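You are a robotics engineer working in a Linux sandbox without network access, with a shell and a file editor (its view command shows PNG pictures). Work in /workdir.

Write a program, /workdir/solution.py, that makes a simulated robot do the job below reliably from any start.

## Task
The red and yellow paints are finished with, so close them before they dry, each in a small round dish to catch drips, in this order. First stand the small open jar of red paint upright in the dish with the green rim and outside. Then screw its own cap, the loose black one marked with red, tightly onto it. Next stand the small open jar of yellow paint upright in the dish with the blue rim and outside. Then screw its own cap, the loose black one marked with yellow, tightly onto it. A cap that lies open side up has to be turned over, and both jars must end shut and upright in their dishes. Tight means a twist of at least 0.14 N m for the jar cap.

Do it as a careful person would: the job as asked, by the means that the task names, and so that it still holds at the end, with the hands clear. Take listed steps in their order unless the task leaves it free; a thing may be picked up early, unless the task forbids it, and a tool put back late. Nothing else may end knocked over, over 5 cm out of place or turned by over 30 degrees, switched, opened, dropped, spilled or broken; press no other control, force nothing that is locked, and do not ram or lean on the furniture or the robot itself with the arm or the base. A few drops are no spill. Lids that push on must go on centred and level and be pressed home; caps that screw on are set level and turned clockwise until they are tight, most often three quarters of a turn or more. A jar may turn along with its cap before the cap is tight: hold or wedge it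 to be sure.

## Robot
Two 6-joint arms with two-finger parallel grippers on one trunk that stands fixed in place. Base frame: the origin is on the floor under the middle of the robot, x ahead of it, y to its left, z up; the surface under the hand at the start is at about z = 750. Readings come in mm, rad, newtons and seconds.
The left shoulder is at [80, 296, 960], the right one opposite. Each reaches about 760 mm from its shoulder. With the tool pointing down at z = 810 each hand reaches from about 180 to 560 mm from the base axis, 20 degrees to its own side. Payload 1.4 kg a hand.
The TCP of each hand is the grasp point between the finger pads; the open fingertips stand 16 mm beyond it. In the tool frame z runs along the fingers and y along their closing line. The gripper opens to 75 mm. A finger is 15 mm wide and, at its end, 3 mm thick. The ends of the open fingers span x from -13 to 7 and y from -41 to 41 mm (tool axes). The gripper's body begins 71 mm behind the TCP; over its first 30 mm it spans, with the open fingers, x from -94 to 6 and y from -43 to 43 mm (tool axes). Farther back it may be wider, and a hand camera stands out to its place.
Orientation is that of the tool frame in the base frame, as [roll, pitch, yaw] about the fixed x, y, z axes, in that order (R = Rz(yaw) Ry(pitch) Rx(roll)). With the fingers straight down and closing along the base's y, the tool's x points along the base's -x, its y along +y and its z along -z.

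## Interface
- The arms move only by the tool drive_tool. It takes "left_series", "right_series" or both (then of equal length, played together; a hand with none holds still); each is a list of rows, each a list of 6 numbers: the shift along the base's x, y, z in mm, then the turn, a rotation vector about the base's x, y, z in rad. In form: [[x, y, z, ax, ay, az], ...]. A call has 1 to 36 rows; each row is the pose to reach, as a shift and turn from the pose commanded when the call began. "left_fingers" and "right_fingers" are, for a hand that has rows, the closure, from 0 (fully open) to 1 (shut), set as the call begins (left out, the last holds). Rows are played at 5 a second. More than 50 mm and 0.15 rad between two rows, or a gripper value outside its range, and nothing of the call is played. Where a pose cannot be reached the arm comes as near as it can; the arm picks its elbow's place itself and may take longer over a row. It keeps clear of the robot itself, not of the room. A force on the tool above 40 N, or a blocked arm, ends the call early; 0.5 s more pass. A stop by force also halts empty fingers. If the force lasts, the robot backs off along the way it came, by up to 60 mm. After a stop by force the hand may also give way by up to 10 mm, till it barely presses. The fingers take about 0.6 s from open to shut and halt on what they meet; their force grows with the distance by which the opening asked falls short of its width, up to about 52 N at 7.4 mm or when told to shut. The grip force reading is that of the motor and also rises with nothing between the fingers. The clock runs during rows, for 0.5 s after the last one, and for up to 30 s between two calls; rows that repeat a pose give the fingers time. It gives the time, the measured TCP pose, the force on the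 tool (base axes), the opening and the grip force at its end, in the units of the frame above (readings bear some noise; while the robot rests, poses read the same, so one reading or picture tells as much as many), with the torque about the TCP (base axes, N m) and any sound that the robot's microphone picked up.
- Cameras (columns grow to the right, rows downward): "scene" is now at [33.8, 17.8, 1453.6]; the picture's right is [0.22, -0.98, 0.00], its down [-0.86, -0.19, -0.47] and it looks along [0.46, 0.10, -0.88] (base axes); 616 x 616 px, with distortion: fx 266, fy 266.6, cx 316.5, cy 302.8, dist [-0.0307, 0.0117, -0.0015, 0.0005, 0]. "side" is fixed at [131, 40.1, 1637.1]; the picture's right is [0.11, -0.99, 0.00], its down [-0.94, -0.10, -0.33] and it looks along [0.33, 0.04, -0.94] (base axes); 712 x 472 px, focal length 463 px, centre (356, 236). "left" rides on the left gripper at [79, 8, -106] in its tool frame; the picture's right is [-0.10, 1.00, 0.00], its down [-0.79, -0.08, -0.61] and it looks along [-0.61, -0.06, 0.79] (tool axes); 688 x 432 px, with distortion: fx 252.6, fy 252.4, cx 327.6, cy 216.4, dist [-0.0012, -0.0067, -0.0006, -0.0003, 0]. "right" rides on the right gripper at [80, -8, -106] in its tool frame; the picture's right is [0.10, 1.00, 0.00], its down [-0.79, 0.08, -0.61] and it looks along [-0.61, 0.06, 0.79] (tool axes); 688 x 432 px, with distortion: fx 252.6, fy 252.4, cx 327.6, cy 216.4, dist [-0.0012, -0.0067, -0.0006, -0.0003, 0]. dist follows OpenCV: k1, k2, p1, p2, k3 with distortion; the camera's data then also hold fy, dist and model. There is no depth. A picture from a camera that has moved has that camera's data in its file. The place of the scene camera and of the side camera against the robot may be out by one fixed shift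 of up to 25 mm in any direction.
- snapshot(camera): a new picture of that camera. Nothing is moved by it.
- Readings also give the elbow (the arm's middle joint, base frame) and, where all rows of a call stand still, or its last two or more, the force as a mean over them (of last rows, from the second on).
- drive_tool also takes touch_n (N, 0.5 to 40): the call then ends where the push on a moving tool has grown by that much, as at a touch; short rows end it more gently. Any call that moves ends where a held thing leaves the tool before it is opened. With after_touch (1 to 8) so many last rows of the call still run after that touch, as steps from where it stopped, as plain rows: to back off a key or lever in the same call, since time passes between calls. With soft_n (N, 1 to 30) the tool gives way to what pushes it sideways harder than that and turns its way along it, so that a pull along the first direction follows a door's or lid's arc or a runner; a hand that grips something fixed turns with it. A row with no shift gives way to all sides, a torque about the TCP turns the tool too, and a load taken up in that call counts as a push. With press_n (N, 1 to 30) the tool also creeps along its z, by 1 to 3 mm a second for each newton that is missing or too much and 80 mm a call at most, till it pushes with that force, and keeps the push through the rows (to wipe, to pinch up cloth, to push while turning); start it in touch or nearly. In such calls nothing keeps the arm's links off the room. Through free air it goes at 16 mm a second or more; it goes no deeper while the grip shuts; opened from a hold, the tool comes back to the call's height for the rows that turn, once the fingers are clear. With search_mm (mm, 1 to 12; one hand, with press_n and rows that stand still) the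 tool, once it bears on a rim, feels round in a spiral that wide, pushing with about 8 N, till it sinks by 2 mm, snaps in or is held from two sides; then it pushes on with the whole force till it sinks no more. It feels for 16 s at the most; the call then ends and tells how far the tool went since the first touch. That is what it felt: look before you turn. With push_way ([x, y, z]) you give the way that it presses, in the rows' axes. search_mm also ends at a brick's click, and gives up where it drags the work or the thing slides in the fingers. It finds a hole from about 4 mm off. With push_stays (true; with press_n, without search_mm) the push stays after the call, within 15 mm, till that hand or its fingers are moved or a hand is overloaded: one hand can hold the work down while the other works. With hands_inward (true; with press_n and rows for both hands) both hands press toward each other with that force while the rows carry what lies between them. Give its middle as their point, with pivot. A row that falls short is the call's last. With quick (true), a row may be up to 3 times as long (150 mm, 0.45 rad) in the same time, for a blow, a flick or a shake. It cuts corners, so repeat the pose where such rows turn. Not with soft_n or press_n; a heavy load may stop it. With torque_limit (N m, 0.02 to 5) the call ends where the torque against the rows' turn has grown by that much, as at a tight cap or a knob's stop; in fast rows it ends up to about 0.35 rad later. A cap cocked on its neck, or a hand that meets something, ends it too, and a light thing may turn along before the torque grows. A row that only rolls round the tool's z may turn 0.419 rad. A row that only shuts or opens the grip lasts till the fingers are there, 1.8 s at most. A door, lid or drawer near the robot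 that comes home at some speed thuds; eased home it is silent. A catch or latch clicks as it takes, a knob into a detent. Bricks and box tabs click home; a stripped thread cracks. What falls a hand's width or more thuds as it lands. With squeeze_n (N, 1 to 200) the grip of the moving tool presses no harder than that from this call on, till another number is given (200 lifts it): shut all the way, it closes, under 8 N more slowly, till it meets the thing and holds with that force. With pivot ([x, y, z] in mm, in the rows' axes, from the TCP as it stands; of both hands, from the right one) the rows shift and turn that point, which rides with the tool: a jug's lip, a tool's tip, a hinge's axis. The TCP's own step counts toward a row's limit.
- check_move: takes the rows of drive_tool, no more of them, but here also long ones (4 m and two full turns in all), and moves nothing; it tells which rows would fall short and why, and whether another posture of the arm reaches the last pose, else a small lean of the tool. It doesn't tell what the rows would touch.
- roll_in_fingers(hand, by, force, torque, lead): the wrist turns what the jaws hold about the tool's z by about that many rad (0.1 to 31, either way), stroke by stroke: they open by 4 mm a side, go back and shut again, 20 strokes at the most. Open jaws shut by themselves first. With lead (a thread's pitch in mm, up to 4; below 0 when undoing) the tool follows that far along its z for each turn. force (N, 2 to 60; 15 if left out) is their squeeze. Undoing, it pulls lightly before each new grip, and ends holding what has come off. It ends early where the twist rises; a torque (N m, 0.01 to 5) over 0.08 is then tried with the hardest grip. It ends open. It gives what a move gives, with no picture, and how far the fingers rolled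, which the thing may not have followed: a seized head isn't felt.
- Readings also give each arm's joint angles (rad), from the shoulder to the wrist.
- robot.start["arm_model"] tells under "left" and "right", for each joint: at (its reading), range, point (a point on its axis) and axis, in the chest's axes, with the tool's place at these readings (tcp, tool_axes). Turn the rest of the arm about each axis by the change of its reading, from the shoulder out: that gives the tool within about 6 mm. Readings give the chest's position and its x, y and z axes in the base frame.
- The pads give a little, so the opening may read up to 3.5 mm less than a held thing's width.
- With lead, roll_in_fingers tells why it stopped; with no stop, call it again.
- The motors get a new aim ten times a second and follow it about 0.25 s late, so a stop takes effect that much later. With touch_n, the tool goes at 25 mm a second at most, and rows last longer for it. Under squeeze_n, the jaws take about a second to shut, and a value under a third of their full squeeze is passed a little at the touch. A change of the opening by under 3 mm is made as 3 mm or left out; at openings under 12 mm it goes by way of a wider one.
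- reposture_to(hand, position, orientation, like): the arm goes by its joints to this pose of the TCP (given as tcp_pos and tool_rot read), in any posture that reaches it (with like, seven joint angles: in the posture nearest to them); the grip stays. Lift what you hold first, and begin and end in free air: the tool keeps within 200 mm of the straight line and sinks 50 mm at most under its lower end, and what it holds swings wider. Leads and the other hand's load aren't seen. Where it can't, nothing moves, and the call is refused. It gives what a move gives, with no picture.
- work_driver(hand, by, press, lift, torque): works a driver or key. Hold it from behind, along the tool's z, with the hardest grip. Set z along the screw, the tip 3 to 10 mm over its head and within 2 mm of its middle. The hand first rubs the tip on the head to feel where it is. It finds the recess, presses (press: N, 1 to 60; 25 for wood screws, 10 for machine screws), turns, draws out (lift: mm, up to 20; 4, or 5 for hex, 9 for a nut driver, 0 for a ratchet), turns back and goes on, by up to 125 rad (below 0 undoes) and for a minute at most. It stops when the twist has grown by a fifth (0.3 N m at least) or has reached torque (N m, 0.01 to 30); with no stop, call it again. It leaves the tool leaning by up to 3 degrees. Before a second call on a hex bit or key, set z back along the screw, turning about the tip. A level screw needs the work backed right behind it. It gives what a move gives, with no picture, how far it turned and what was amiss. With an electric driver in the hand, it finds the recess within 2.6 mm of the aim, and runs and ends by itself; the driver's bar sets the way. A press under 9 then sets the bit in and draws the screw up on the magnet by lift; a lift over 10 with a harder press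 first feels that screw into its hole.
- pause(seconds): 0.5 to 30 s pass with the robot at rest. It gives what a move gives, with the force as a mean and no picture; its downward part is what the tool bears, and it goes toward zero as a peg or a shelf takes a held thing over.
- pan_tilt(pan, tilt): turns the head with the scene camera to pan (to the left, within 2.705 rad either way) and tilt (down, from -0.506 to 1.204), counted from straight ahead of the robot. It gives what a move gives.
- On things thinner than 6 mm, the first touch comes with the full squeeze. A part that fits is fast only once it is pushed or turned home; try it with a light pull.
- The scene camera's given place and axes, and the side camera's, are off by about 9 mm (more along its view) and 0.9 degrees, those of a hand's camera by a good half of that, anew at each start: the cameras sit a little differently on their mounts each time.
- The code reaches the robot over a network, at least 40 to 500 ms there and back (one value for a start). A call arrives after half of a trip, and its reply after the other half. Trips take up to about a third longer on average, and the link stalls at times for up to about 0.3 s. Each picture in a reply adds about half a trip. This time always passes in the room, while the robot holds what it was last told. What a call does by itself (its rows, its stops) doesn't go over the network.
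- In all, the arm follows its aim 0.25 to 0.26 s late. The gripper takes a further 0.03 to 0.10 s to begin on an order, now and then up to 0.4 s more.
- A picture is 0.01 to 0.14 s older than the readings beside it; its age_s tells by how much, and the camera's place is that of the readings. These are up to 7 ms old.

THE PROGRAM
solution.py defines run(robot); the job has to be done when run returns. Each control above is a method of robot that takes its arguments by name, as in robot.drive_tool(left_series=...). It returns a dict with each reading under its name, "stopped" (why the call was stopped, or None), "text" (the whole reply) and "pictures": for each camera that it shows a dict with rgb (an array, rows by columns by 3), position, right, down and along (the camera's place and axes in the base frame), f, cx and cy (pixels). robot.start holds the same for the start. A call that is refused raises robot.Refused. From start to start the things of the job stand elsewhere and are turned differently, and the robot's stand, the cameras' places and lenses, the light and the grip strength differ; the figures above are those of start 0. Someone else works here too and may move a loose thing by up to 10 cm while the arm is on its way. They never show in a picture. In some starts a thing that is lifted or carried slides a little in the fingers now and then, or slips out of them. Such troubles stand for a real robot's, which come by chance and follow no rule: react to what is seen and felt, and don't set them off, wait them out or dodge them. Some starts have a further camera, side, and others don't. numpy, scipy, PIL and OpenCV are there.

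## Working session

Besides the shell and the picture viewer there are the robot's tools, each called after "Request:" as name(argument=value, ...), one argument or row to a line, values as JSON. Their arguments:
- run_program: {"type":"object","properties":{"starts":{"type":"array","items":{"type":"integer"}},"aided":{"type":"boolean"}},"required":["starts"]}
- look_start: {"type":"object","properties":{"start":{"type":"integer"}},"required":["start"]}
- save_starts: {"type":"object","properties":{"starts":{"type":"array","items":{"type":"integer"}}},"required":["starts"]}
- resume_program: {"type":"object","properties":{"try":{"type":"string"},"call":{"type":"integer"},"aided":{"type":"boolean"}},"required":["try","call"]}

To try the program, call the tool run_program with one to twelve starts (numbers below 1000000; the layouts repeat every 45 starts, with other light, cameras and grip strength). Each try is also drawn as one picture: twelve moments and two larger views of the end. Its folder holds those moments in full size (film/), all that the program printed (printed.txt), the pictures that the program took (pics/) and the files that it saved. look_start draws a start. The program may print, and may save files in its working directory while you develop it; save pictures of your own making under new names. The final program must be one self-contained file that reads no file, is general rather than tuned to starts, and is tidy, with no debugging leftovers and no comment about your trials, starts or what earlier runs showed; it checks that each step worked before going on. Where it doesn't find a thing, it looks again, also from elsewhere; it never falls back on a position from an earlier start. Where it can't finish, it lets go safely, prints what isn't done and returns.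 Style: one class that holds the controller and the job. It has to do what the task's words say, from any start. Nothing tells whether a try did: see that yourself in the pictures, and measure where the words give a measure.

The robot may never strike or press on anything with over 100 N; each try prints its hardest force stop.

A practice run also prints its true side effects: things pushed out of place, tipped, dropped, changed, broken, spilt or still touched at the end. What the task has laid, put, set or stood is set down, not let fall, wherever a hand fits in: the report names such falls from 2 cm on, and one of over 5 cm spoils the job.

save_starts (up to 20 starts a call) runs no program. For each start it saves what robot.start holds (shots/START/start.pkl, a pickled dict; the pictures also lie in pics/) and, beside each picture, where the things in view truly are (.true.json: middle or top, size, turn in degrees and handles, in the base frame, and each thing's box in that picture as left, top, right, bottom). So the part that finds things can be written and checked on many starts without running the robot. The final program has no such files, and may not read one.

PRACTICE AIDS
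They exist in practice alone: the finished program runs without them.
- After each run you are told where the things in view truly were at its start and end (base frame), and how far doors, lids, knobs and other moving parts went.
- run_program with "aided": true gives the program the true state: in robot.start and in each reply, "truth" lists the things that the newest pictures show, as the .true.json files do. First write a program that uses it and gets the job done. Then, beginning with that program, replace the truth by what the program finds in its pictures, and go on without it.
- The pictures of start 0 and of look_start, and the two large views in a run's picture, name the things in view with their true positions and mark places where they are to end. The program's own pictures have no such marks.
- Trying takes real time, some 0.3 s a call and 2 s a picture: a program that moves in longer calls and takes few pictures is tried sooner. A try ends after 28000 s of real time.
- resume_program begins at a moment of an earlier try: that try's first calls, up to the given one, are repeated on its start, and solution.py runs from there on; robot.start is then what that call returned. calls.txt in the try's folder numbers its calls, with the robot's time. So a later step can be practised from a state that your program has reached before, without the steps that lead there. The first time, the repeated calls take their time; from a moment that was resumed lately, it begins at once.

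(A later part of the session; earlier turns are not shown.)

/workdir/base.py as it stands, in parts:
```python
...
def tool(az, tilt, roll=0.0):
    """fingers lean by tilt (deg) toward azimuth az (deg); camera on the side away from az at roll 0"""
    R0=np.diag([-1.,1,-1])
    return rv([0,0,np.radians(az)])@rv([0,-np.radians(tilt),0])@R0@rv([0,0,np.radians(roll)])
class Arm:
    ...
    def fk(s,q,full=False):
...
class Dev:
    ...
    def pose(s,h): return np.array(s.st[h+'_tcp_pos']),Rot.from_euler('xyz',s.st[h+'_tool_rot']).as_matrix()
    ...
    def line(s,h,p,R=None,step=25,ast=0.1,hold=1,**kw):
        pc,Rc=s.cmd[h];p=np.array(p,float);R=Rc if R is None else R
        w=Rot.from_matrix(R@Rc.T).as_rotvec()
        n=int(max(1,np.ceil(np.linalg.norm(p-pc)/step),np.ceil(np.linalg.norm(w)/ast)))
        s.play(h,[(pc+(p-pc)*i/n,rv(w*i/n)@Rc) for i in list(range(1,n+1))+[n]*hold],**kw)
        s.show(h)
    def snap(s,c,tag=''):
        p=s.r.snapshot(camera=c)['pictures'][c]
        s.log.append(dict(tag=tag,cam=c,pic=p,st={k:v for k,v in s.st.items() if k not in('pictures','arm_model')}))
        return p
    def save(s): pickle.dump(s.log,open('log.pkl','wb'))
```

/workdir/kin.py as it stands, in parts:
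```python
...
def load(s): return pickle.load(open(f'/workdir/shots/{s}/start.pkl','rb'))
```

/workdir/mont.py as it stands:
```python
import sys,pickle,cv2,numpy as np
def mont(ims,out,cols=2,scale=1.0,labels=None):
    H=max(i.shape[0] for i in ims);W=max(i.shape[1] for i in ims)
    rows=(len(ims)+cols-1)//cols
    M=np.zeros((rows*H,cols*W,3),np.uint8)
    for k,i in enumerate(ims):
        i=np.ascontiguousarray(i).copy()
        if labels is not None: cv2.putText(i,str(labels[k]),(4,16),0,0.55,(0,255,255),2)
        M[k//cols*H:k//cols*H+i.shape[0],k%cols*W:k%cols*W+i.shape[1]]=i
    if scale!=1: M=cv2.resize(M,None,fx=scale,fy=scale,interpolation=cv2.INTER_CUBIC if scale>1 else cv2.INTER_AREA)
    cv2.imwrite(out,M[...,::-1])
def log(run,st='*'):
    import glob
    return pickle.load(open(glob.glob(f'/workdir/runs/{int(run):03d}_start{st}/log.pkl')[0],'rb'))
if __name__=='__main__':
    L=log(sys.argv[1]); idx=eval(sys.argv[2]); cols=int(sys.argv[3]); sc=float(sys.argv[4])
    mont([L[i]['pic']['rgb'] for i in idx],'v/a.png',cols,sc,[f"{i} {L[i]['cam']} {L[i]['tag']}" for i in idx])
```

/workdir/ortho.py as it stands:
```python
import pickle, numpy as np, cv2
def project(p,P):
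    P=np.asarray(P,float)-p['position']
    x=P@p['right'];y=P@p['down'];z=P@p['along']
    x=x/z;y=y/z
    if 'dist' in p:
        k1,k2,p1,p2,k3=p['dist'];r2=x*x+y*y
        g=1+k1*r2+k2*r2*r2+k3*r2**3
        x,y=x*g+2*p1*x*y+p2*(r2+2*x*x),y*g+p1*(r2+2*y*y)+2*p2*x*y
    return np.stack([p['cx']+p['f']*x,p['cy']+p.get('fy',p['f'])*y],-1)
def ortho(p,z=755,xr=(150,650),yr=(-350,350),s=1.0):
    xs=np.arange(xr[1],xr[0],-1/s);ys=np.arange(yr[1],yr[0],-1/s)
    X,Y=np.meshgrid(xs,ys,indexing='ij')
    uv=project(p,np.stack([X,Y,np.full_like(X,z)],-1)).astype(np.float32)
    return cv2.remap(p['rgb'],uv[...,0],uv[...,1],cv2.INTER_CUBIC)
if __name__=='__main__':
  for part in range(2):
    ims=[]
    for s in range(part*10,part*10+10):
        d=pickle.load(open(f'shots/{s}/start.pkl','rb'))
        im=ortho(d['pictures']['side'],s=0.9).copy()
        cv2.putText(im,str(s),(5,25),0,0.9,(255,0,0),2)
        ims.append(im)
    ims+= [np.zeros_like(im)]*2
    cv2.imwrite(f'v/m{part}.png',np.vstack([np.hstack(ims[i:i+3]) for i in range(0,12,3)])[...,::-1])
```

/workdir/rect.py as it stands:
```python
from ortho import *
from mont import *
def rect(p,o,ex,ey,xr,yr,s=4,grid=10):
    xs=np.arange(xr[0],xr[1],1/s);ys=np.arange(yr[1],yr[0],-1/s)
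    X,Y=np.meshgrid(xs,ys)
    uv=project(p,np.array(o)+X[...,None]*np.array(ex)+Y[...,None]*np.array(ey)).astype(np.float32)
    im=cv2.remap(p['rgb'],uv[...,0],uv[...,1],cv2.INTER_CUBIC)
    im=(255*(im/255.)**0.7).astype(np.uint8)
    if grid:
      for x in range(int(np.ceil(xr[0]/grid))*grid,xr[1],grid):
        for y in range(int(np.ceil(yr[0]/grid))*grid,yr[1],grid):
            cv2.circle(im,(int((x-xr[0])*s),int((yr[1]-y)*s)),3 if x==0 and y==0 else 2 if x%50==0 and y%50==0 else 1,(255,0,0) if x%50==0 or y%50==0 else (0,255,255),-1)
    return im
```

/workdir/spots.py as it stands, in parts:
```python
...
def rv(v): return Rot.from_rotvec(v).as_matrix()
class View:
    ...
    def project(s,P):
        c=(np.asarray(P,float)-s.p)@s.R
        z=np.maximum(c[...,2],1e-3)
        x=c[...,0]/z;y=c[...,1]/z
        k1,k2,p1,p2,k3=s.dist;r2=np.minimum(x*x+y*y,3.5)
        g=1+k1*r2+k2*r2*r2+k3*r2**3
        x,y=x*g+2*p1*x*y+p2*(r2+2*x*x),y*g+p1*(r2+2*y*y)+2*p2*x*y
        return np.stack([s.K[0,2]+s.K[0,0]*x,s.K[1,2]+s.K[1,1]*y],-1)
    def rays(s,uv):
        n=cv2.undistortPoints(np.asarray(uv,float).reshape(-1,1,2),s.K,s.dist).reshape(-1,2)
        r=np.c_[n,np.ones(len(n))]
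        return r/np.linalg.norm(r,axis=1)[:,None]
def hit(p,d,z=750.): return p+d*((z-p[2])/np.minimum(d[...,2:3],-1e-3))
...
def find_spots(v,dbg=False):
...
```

View /workdir/v/a.png

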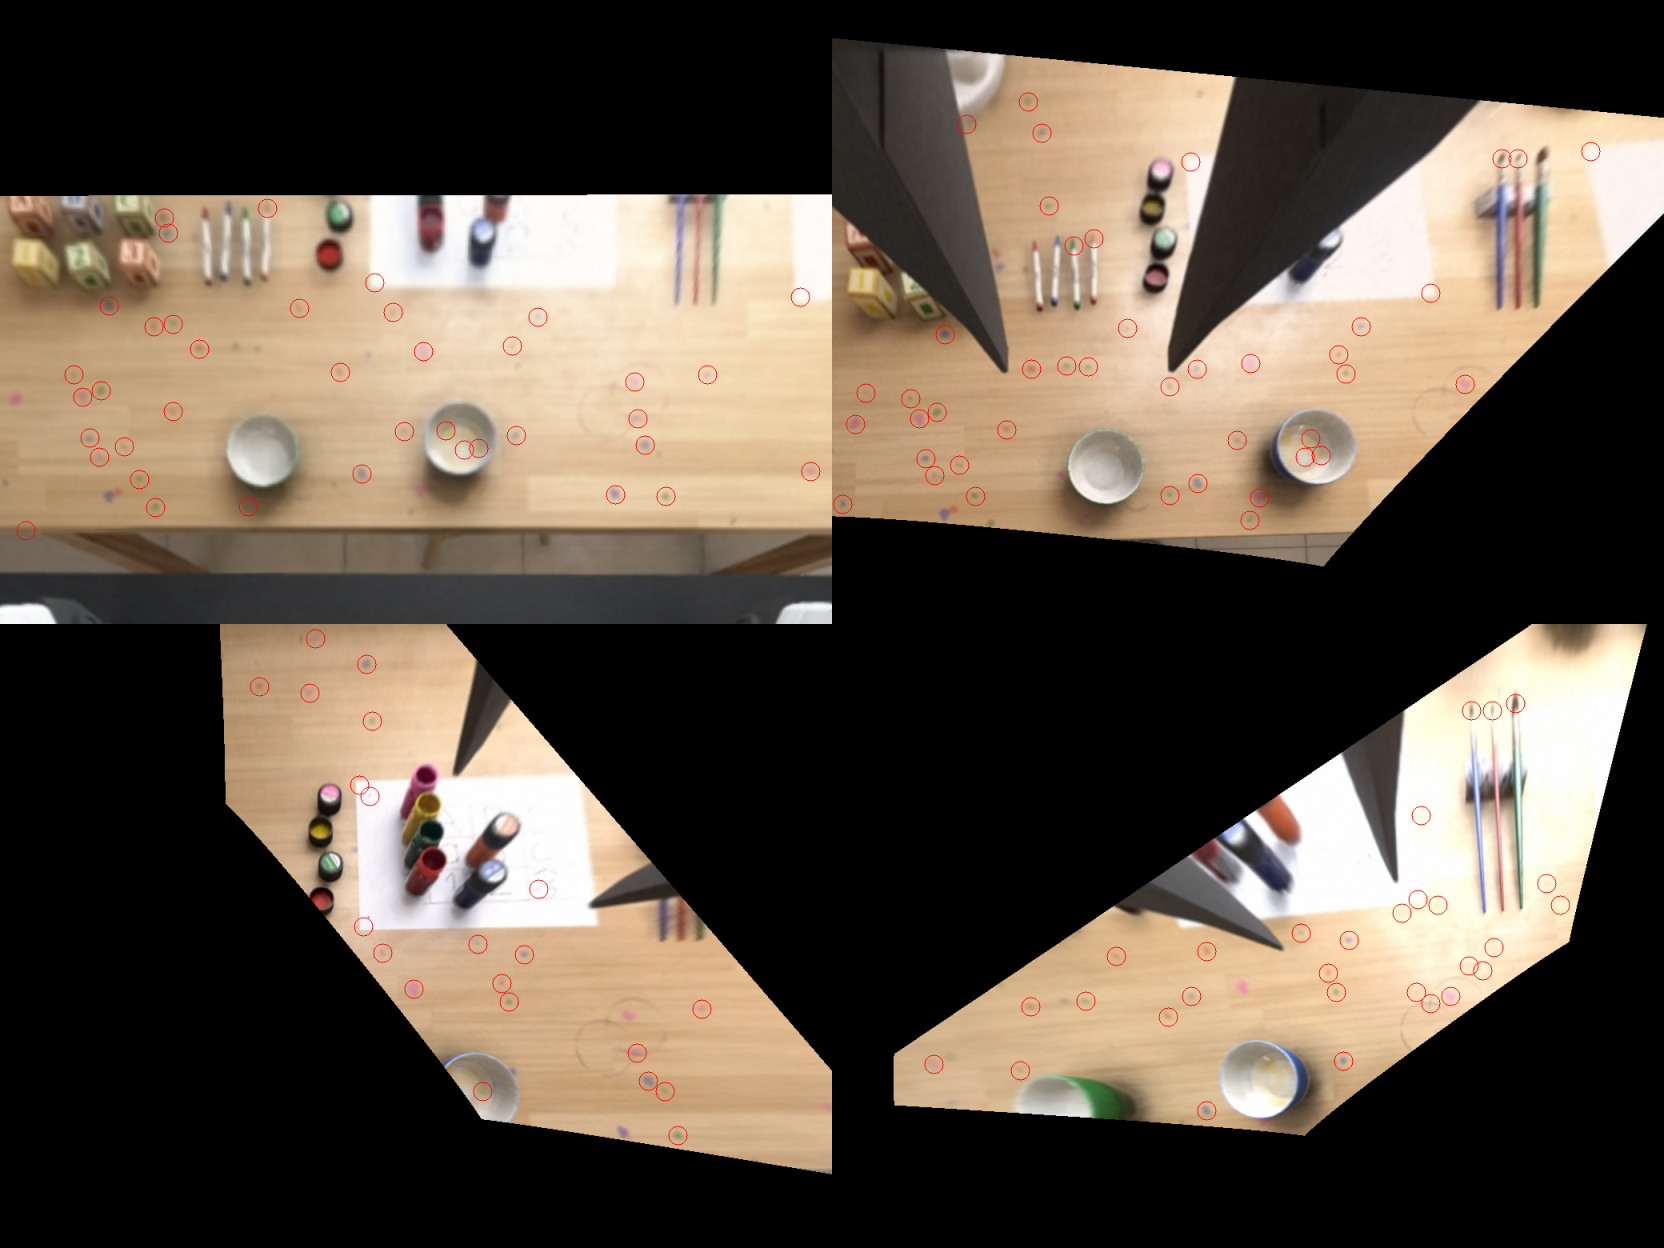

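```bash
cd /workdir; cat > ba.py <<'EOF'
from spots import *
from mont import log
from kin import Arm, load
from scipy.sparse import lil_matrix
import pickle,sys
np.set_printoptions(precision=2,suppress=True,linewidth=170)
def unit(v): return v/np.linalg.norm(v,axis=-1,keepdims=True)
def wrap(a): return (a+np.pi)%(2*np.pi)-np.pi
def refine(p,R,rays,P,sp=15,sr=0.08,p0=None,R0=None):
    p0=p if p0 is None else p0;R0=R if R0 is None else R0
    def res(x):
        d=unit((P-p-x[:3])@(rv(x[3:])@R))
        e=(d-rays)/0.003
        e=e/(1+(e*e).sum(1,keepdims=True)/4)**0.25
        return np.r_[e.ravel(),(p+x[:3]-p0)/sp,Rot.from_matrix(rv(x[3:])@R@R0.T).as_rotvec()/sr]
    x=least_squares(res,np.zeros(6),x_scale=[1,1,1,.005,.005,.005],method='lm').x
    return p+x[:3],rv(x[3:])@R
def assoc(p,R,rays,hue,M,Mh,tol):
    D=unit((M-p)@R); a=np.linalg.norm(rays[:,None]-D[None],axis=2)+(np.abs(wrap(hue[:,None]-Mh[None]))>0.6)
    j=a.argmin(1);i=np.nonzero(a.min(1)<tol)[0]
    return i,j[i]
def register(p,R,rays,hue,M,Mh,wide=0.25):
    W=rays@R.T; D=unit(M-p)
    I,J=np.nonzero((np.linalg.norm(W[:,None]-D[None],axis=2)<wide)&(np.abs(wrap(hue[:,None]-Mh[None]))<0.5))
    best=[]
    w,d=W[I],D[J]
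    for k in range(len(I)):
        # turn that brings this pair together, with each spin about it
        R1=rv(np.cross(w[k],d[k]))
        for spin in np.arange(-0.09,0.091,0.03):
            R2=rv(d[k]*spin)@R1
            e=np.linalg.norm(w@R2.T-d,axis=1)
            best.append((np.exp(-(e/0.02)**2).sum(),R2))
    best.sort(key=lambda b:-b[0]);res=[]
    for sc,R2 in best[:5]:
        pp,RR=p,R2@R
        for tol in(0.035,0.025,0.015,0.01):
            i,j=assoc(pp,RR,rays,hue,M,Mh,tol)
            if len(i)<3:break
            pp,RR=refine(pp,RR,rays[i],M[j],p0=p,R0=R)
        i,j=assoc(pp,RR,rays,hue,M,Mh,0.01)
        res.append((len(i),pp,RR,i,j))
    return max(res,key=lambda r:r[0]) if res else (0,p,R,[],[])
def solve(L):
    views=[]
    for e in L:
        v=View(e['pic']);o,r=find_spots(v);views.append(dict(v=v,o=o,r=r,e=e))
    v0=views[1]; M=np.c_[v0['o'][:,:2],np.full(len(v0['o']),750.)];Mh=v0['o'][:,2]
    obs=[];used=[]
    for k,w in enumerate(views):
        n,p,R,i,j=register(w['v'].p,w['v'].R,w['r'],w['o'][:,2],M,Mh)
        w['n']=n
        if n<6: print('skip',k,n,len(w['r']));continue
        w['p'],w['R']=p,R;used.append(w)
        i2,_=assoc(p,R,w['r'],w['o'][:,2],M,Mh,0.025)
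        new=np.array([a for a in range(len(w['r'])) if a not in i2],int)
        M=np.r_[M,hit(p,w['r'][new]@R.T)];Mh=np.r_[Mh,w['o'][new,2]]
    for rep in range(3):
        obs=[]
        for k,w in enumerate(used):
            i,j=assoc(w['p'],w['R'],w['r'],w['o'][:,2],M,Mh,[0.02,0.012,0.007][rep])
            obs+=[(k,b,*w['r'][a]) for a,b in zip(i,j)]
        obs=np.array(obs);K=obs[:,0].astype(int);J=obs[:,1].astype(int)
        keep=np.bincount(J,minlength=len(M))[J]>=3;obs,K,J=obs[keep],K[keep],J[keep]
        nv=len(used);P=np.array([w['p'] for w in used]);Rs=np.array([w['R'] for w in used]);P0=np.array([w['v'].p for w in used])
        for it in range(8):
            d=M[J]-P[K];n=np.linalg.norm(d,axis=1);u=d/n[:,None];ro=np.einsum('nij,nj->ni',Rs[K],obs[:,2:])
            e=(u-ro)/0.0015;wt=1/np.sqrt(1+(e*e).sum(1)/4)
            A=np.zeros((len(e),3,6*nv+2*len(M)))
            Pj=(np.eye(3)-u[:,:,None]*u[:,None])/n[:,None,None];ar=np.arange(len(e))
            for c in range(3):
                A[ar,:,6*K+c]=-Pj[:,:,c];A[ar,:,6*K+3+c]=-np.cross(np.eye(3)[c],ro)
                if c<2:A[ar,:,6*nv+2*J+c]=Pj[:,:,c]
            A=(A*(wt/0.0015)[:,None,None]).reshape(-1,A.shape[2]);b=(e*wt[:,None]).ravel()
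            H=A.T@A+1e-4*np.eye(A.shape[1]);g=A.T@b
            for k in range(nv):
                H[6*k:6*k+3,6*k:6*k+3]+=np.eye(3)/15**2;g[6*k:6*k+3]+=(P[k]-P0[k])/15**2
            x=-np.linalg.solve(H,g);c=x[:6*nv].reshape(-1,6)
            P=P+c[:,:3];Rs=rv(c[:,3:])@Rs;M[:,:2]+=x[6*nv:].reshape(-1,2)
        for k,w in enumerate(used): w['p'],w['R']=P[k],Rs[k];w['obs']=(obs[K==k,2:],J[K==k]); 
        print('median px',np.median(np.linalg.norm(u-ro,axis=1))*252,len(e))
    return used,M
if __name__=='__main__':
  for st in (0,10):
    used,M=solve(log(5,st))
    for w in used[:0]:
        print(w['e']['cam'],len(w['obs'][1]),w['v'].p,w['p']-w['v'].p,np.degrees(Rot.from_matrix(w['R']@w['v'].R.T).as_rotvec()))
    pickle.dump(([dict(cam=w['e']['cam'],st=w['e']['st'],p=w['p'],R=w['R'],p0=w['v'].p,R0=w['v'].R,obs=w['obs']) for w in used],M),open(f'ba{st}.pkl','wb'))
EOF
time python3 ba.py; python3 - <<'EOF'
from ba import *
U,M=pickle.load(open('ba0.pkl','rb'))
for w in U[:25]: print(w['cam'],len(w['obs'][1]),w['p0'],w['p']-w['p0'],np.degrees(Rot.from_matrix(w['R']@w['R0'].T).as_rotvec()))
EOF
```

```text
median px 0.10778220709863057 1003
median px 0.1063887963418483 987
median px 0.10599080121718155 975
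median px 0.10245134540723717 1081
median px 0.10037378575029343 1064
median px 0.09796730910415215 1052
scene 37 [  39.3    0.1 1456.6] [  6.3   -7.1  -12.42] [0.78 0.02 0.82]
side 57 [ 131.    40.1 1637.1] [-13.41  -2.08  11.65] [0.06 0.47 0.1 ]
left 38 [ 247.2  210.6 1057.9] [-2.24  2.46 -7.51] [ 1.09 -3.65 -1.2 ]
left 20 [357.9 260.8 929.5] [ 2.25 -0.33 -0.96] [ 1.93 -3.47 -0.36]
left 13 [496.  165.7 936.3] [ 1.71 -2.74  1.88] [ 1.45 -4.08  0.45]
left 20 [396.9 121.4 970. ] [ 1.16 -5.46 -1.06] [ 0.83 -3.9  -0.19]
left 24 [269.6  63.1 976.6] [ -1.45  -2.47 -10.91] [ 0.01 -3.89 -1.32]
left 23 [346.4 239.  997.7] [ 1.83  0.57 -2.63] [ 1.83 -3.27 -0.63]
left 31 [267.9 216.6 991.1] [-0.21  2.52 -7.54] [ 1.37 -3.42 -1.11]
left 14 [378.1 227.7 916.8] [ 2.91  0.39 -2.09] [ 1.76 -3.29 -0.4 ]
left 22 [ 301.   205.1 1014.8] [-4.47 -3.83 -3.26] [ 0.06 -4.1  -1.08]
left 15 [469.3 214.6 994.3] [ 4.16 -0.23  1.26] [ 1.42 -4.58 -0.73]
left 23 [239.4 207.7 984.1] [-1.65 -4.65 -2.65] [ 0.32 -4.14 -0.49]
left 22 [412.9 243.7 986. ] [ 1.46 -1.85  0.82] [ 1.83 -3.67 -0.31]
left 13 [518.1 165.8 948. ] [ 1.36 -2.52  1.32] [ 1.5  -4.02  0.32]
left 13 [486.1 114.5 943.2] [ 1.42 -4.35  1.63] [ 1.11 -4.17  0.41]
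left 19 [364.  123.  979.5] [-5.26 -5.42 -2.84] [-0.46 -3.93 -1.27]
left 22 [240.5  57.9 987.7] [-2.83 -5.57 -9.77] [-0.54 -3.71 -1.28]
left 13 [403.4 129.2 935.6] [ 3.91 -1.94 -0.73] [ 1.24 -3.14 -0.29]
left 14 [470.2 138.6 915.8] [ 2.73 -3.92  2.82] [ 1.24 -3.93  0.86]
left 29 [294.6  21.3 961.4] [ 0.03 -3.75 -8.65] [-0.04 -3.63 -1.13]
left 24 [296.5 110.2 986.1] [-2.87 -5.05 -7.73] [-0.24 -3.85 -1.15]
left 16 [458.7 191.7 950.1] [ 2.71 -1.11 -1.98] [ 1.71 -3.28 -0.6 ]
left 18 [323.3  79.1 979.6] [-4.96 -6.3  -5.95] [-0.78 -3.94 -1.17]
left 16 [485.3 160.7 969.3] [ 3.44  0.1  -0.9 ] [ 1.56 -2.96 -0.36]
real	0m23.861s
user	0m25.183s
sys	0m0.543s
```

```bash
cd /workdir; cat > fitk.py <<'EOF'
from ba import *
def grav(A,q):
    p,R,J,P,Ax=A.fk(q,True)
    m=[(1,0.5*(P[1]+P[2]),1.2),(2,0.5*(P[2]+P[3]),1.0),(3,P[4],0.45),(4,P[5],0.4),(5,p+R@[-40,0,-75],0.7)]
    t=np.zeros(6)
    for k,c,ms in m:
        for i in range(k+1): t[i]+=Ax[i]@np.cross(c-P[i],[0,0,-9.81*ms])/1000
    return t
def run(st,use,verbose=False):
    U,M=pickle.load(open(f'ba{st}.pkl','rb'));d=load(st)
    arms={h:Arm(d,h) for h in('left','right')}
    W=[w for w in U if w['cam'] in arms]
    for w in W:
        h=w['cam'];A=arms[h];w['q']=np.array(w['st'][h+'_joint angles'])[A.idx];w['g']=grav(A,w['q'])
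        p,R,J,_,_=A.fk(w['q'],True)
        w['tau']=J.T@np.r_[np.array(w['st'][h+'_contact_force'])/1000,w['st'][h+'_ft_torque']]
        w['pr']=np.array(w['st'][h+'_tcp_pos']);w['Rr']=Rot.from_euler('xyz',w['st'][h+'_tool_rot']).as_matrix()
    names=['off','comp','mount','back','fric','base','gain']
    sig=dict(off=[.05]*6,comp=[.03]*6,mount=[4,4,4,.01,.01,.01],back=[.02]*6,fric=[.01]*6,base=[10,10,10,.02,.02,.02],gain=[.03]*6)
    S=np.concatenate([np.array(sig[n])*(1 if n in use else 1e-6) for n in names])
    def pred(x,w):
        h=w['cam'];A=arms[h];y=(x[4:46] if h=='left' else x[46:])*S
        off,comp,mount,back,fric,base,gain=y.reshape(7,6)
        q=w['q']+off+comp*w['g']+back*np.tanh(w['g']/0.05)+fric*w['tau']+gain*(w['q']-A.q0)
        p0,R0=A.fk(w['q']);p1,R1=A.fk(q)
        dR=R1@R0.T
        pc=p1+dR@(w['p0']-p0)+R1@mount[:3];Rc=R1@rv(mount[3:])@R1.T@dR@w['R0']
        pc=rv(base[3:])@(pc-[400,0,800])+[400,0,800]+base[:3];Rc=rv(base[3:])@Rc
        return pc,Rc
    def errs(x):
        E=[]
        for w in W:
            pc,Rc=pred(x,w);G=rv([0,0,x[2]*.02]);c=np.array([400,0,750.])
            pt=G@(w['p']-c)*(1+x[3]*.02)+c+[x[0]*10,x[1]*10,0];Rt=G@w['R']
            E.append(np.r_[pt-pc,np.degrees(Rot.from_matrix(Rt@Rc.T).as_rotvec())])
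        return np.array(E)
    r=least_squares(lambda x:np.r_[(errs(x)/[.7,.7,.7,.2,.2,.2]).ravel(),x],np.zeros(88),method='lm',max_nfev=900)
    E=errs(r.x);print(st,use,'rms',np.sqrt((E**2).mean(0)),'gauge',r.x[:4]*[10,10,.02*57,2])
    if verbose:
        for y in(r.x[4:46],r.x[46:]):
            for n,v in zip(names,(y*S).reshape(7,6)):
                if n in use: print('  ',n,v*([1,1,1,57.3,57.3,57.3] if n in('mount','base') else 57.3))
    return E,W
if __name__=='__main__':
  for st in(0,10):
    run(st,['off','mount'],True)
    run(st,['off','mount','comp'],True)
    run(st,['off','mount','comp','back'],True)
    run(st,['off','mount','comp','back','fric','base','gain'],True)
EOF
time python3 fitk.py
```

```text
0 ['off', 'mount'] rms [1.79 0.86 1.32 0.21 0.25 0.19] gauge [ -1.22 -13.65  -2.23  -0.6 ]
   off [ 2.23 -0.2   0.14 -3.22  2.22 -1.2 ]
   mount [-2.93 -3.14  3.2  -0.03  0.35  0.17]
   off [-1.63  0.03  0.51  1.27  1.12  5.58]
   mount [ 4.21 -6.14 -5.49 -0.08  0.23  0.41]
0 ['off', 'mount', 'comp'] rms [1.78 0.84 1.25 0.21 0.21 0.18] gauge [ -1.85 -13.76  -2.24  -0.68]
   off [ 2.29 -0.48  0.48 -3.11  2.13 -1.16]
   comp [ 0.    0.02 -0.07  0.29  1.92 -0.  ]
   mount [-2.93 -3.1   4.22 -0.1   0.17  0.17]
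   off [-1.6  -0.47  0.51  1.34  1.04  5.61]
   comp [ 0.    0.03 -0.01  0.43  0.86 -0.  ]
   mount [ 4.34 -6.16 -3.73  0.01  0.12  0.42]
0 ['off', 'mount', 'comp', 'back'] rms [1.78 0.84 1.25 0.21 0.21 0.18] gauge [ -1.85 -13.77  -2.24  -0.68]
   off [ 2.29 -0.41  0.38 -2.99  2.13 -1.16]
   comp [ 0.    0.02 -0.07  0.28  1.31 -0.  ]
   mount [-2.92 -3.12  4.24 -0.1   0.17  0.17]
   back [ 0.   -0.07  0.06 -0.12  0.09 -0.03]
   off [-1.6  -0.4   0.43  0.78  1.04  5.61]
   comp [ 0.    0.03 -0.01  0.43  0.45 -0.  ]
   mount [ 4.34 -6.16 -3.72  0.01  0.11  0.42]
   back [ 0.   -0.06  0.07  0.57  0.05 -0.04]
0 ['off', 'mount', 'comp', 'back', 'fric', 'base', 'gain'] rms [1.55 0.71 0.94 0.14 0.17 0.13] gauge [-2.62 -4.32 -0.59 -1.38]
   off [ 0.99 -1.27  0.28 -2.06  1.7  -1.05]
   comp [ 0.    0.21 -0.18  0.23  0.35  0.  ]
   mount [-3.67 -3.06  3.52 -0.21  0.08  0.16]
   back [ 0.   -0.2   0.05 -0.37 -0.02  0.02]
   fric [ 0.12  0.11 -0.04  0.12 -0.08  0.  ]
   base [-7.02  1.47 -2.57  0.13 -0.59  0.21]
   gain [-0.36 -1.29  0.08 -0.28 -1.16 -0.07]
   off [-0.33  0.51  0.02  2.29  0.55  5.73]
   comp [ 0.   -0.09 -0.    0.37 -0.02  0.01]
   mount [ 2.61 -6.45 -6.72  0.13  0.05  0.46]
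   back [0.   0.08 0.   0.33 0.08 0.06]
   fric [ 0.4   0.01  0.04 -0.24  0.06  0.08]
   base [ 9.64  2.85 -6.97 -0.04 -0.87  0.39]
   gain [-0.49  0.46 -0.71 -0.13 -0.14  0.03]
10 ['off', 'mount'] rms [1.01 1.09 2.28 0.33 0.51 0.26] gauge [ 0.34  6.62  1.35 -0.12]
   off [-1.33  0.45 -0.43 -0.41 -0.56  0.13]
   mount [ 8.83 -1.69 -4.65  0.47 -0.36  0.07]
   off [ 0.17 -0.67  1.27 -4.04 -1.29  0.65]
   mount [ 1.82 -1.79 -1.64 -0.43 -0.49  0.08]
10 ['off', 'mount', 'comp'] rms [1.   1.1  2.27 0.33 0.5  0.24] gauge [ 0.26  7.09  1.42 -0.16]
   off [-1.37  0.06 -0.63 -0.23 -0.63  0.14]
   comp [ 0.    0.03  0.05  0.07  2.18 -0.02]
   mount [ 8.58 -1.62 -3.66  0.45 -0.54  0.07]
   off [ 0.24 -0.24  1.01 -3.99 -1.27  0.65]
   comp [ 0.   -0.03  0.03 -0.08  0.74 -0.01]
   mount [ 1.81 -1.8  -1.97 -0.46 -0.54  0.08]
10 ['off', 'mount', 'comp', 'back'] rms [0.99 1.1  2.27 0.33 0.5  0.24] gauge [ 0.26  7.09  1.42 -0.16]
   off [-1.37  0.05 -0.61 -0.62 -0.63  0.14]
   comp [ 0.    0.03  0.06  0.05  1.05 -0.02]
   mount [ 8.59 -1.63 -3.61  0.46 -0.53  0.07]
   back [ 0.    0.01 -0.1   0.41  0.17 -0.19]
   off [ 0.24 -0.21  0.88 -3.51 -1.27  0.65]
   comp [ 0.   -0.03  0.03 -0.08  0.31 -0.01]
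   mount [ 1.81 -1.8  -1.97 -0.45 -0.54  0.08]
   back [ 0.   -0.03  0.14 -0.48  0.06 -0.05]
10 ['off', 'mount', 'comp', 'back', 'fric', 'base', 'gain'] rms [0.81 0.99 1.82 0.16 0.37 0.16] gauge [-1.12  1.51  0.41 -0.18]
   off [-0.48 -0.74 -0.41 -0.06 -1.22  0.44]
   comp [ 0.    0.26 -0.08  0.86  0.45 -0.  ]
   mount [ 7.75 -1.25 -5.28  0.23 -0.62  0.06]
   back [ 0.   -0.12 -0.07  0.41 -0.04  0.  ]
   fric [ 0.   -0.01  0.04 -0.06 -0.28  0.28]
   base [ 4.27  1.42  1.23  0.13 -0.83 -0.33]
   gain [-0.44 -1.22  0.67  1.36 -1.68  0.03]
   off [-0.63 -0.99  0.01 -3.2  -2.19  0.95]
   comp [ 0.    0.22  0.06 -0.54 -0.54  0.01]
   mount [ 1.46 -2.37 -0.55 -0.3  -0.59  0.12]
   back [ 0.   -0.16  0.   -0.24  0.29  0.06]
   fric [-0.05  0.13  0.03  0.13  0.05 -0.38]
   base [-3.14 -2.93  2.58 -0.4  -1.29 -0.08]
   gain [-0.47 -1.68 -0.08 -1.25  0.49 -0.02]
real	0m53.548s
user	0m52.879s
sys	0m0.111s
```

```bash
cd /workdir; python3 - <<'EOF'
from rect import *
from kin import *
from spots import View
ims=[];lab=[]
def crop(pic,st,h,w,tag):
    v=View(pic);p=np.array(st[h+'_tcp_pos']);R=Rot.from_euler('xyz',st[h+'_tool_rot']).as_matrix()
    c=v.project(p+R@[7,0,16]).astype(int)
    x0,y0=c[0]-100,c[1]-25
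    im=cv2.resize(pic['rgb'][y0:y0+90,x0:x0+200],None,fx=4,fy=4,interpolation=cv2.INTER_CUBIC)
    im=(255*(im/255.)**0.6).astype(np.uint8)
    for sg in(1,-1):
        P=np.array([[7,sg*w/2,-20],[7,sg*w/2,16],[7,sg*(w/2+3),16],[7,sg*w/2,16],[-8,sg*w/2,16],[-40,sg*w/2,-16]])
        uv=(v.project(p+P@R.T)-[x0,y0]+0.5)*4
        cv2.polylines(im,[uv.astype(np.int32)],False,(255,0,0),1)
    ims.append(im);lab.append(tag)
for s in(0,3,10):
    d=load(s)
    for h in('left','right'): crop(d['pictures'][h],d,h,75,f'{s} {h}')
L=log(4)
crop(L[5]['pic'],L[5]['st'],'left',29.5,'30');crop(L[6]['pic'],L[6]['st'],'left',0,'0')
mont(ims,'v/a.png',2,1,lab)
EOF
```

```text
(no output)
```

View /workdir/v/a.png

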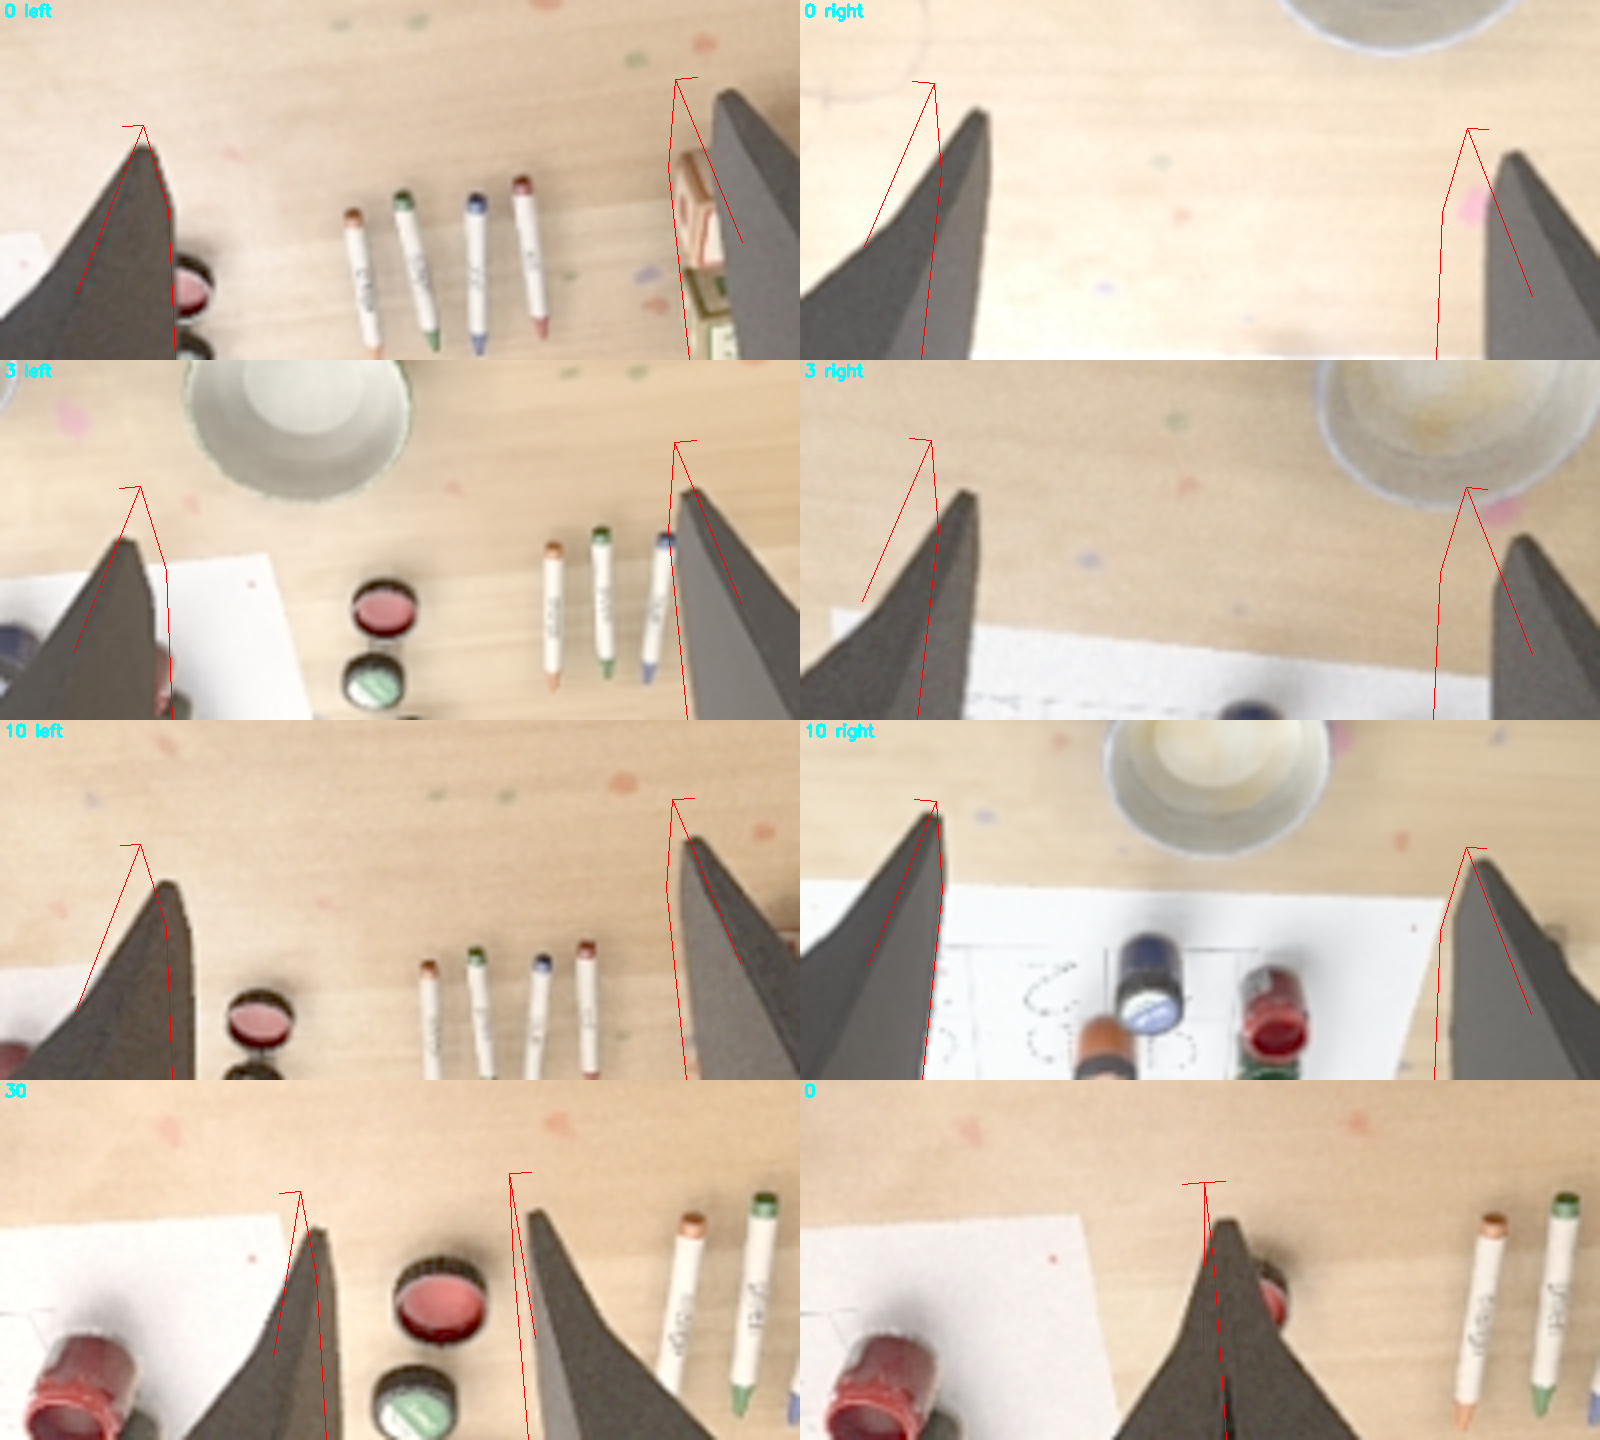

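```bash
cd /workdir; cat > e4.py <<'EOF'
def run(robot):
    d=Dev(robot); T=[]
    def rec(h,tag=''):
        T.append(dict(tag=tag,h=h,cmd=d.cmd[h],st={k:v for k,v in d.st.items() if k not in('pictures','arm_model')}))
    d.show=rec
    d.line('left',[250,400,980],tool(0,0))
    d.line('right',[250,-400,980],tool(0,0))
    d.st=robot.pan_tilt(pan=0,tilt=1.05)
    d.snap('scene','over');d.snap('side','over')
    h='left'
    for p,R in(([330,200,950],tool(0,0)),([400,100,900],tool(-60,0)),([420,200,880],tool(30,0)),([520,100,880],tool(-20,35))):
        d.line(h,p,R);d.snap(h,'cal')
    p=np.array([430,180,800.]);R=tool(-10,0)
    d.line(h,p+[0,0,80],R);d.line(h,p,R);d.snap(h,'s')
    for ax in(2,0,1):
        for sg,n in((-1,6),(1,12),(-1,6)):
            for i in range(n):
                p=p+sg*2*np.eye(3)[ax];d.line(h,p,R,hold=0)
            d.snap(h,'s')
    d.st=robot.pause(seconds=5);rec(h,'pause')
    for k in range(2):
        d.line(h,p+[0,0,-50],R,step=3,hold=0,touch_n=4);rec(h,'touch');d.snap(h,'touch')
        d.st=robot.drive_tool(left_series=[[0]*6]*3);rec(h,'still')
        d.st=robot.drive_tool(left_series=[[0]*6]*8,press_n=10);rec(h,'press10');d.snap(h,'press')
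        d.st=robot.drive_tool(left_series=[[0]*6]*8,press_n=30);rec(h,'press30');d.snap(h,'press')
        d.st=robot.drive_tool(left_series=[[0]*6]*3);rec(h,'still')
        d.st=robot.drive_tool(left_series=[[0,0,10*i,0,0,0] for i in(1,2,3,4,4)]);rec(h,'up40')
        d.cmd[h]=d.pose(h)
        d.line(h,p,R)
    d.line(h,[250,400,980],tool(0,0))
    d.save();pickle.dump(T,open('trk.pkl','wb'))
EOF
cat base.py e4.py | sed 's/print(s.st\[.text.\]);break/break/' > solution.py
```

```text
(no output)
```

Request:
run_program(
  starts=[0],
)

```text
start 0: the program ran to its end; ended at 118 s after 119 calls; force stops 0; side effects: none; picture: runs/007_start0/film.png
truly, at the start (base frame, mm): 
truly, at the end (base frame, mm): paint jar middle [587.0, -16.0, 768.0], turned -90.0 degrees; mixing dish middle [322.0, 179.0, 765.0], turned 91.0 degrees; paint jar middle [653.0, -14.0, 768.0], turned -90.0 degrees; mixing dish middle [336.0, -50.0, 765.0], turned 176.0 degrees; number block middle [545.0, 392.0, 767.0], turned -78.0 degrees; number block middle [549.0, 454.0, 767.0], turned -95.0 degrees; number block middle [549.0, 330.0, 767.0], turned -93.0 degrees; letter block middle [610.0, 460.0, 767.0], turned -83.0 degrees; letter block middle [614.0, 398.0, 767.0], turned -99.0 degrees; crayon middle [580.0, 255.0, 754.0], turned 3.0 degrees; letter block middle [610.0, 336.0, 767.0], turned -86.0 degrees; fine brush middle [601.0, -335.0, 759.0], turned 0.0 degrees; thick brush middle [601.0, -357.0, 761.0], turned 0.0 degrees; round brush middle [601.0, -313.0, 760.0], turned 0.0 degrees; crayon middle [586.0, 231.0, 754.0], turned -4.0 degrees; crayon middle [580.0, 207.0, 754.0], turned 2.0 degrees
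```

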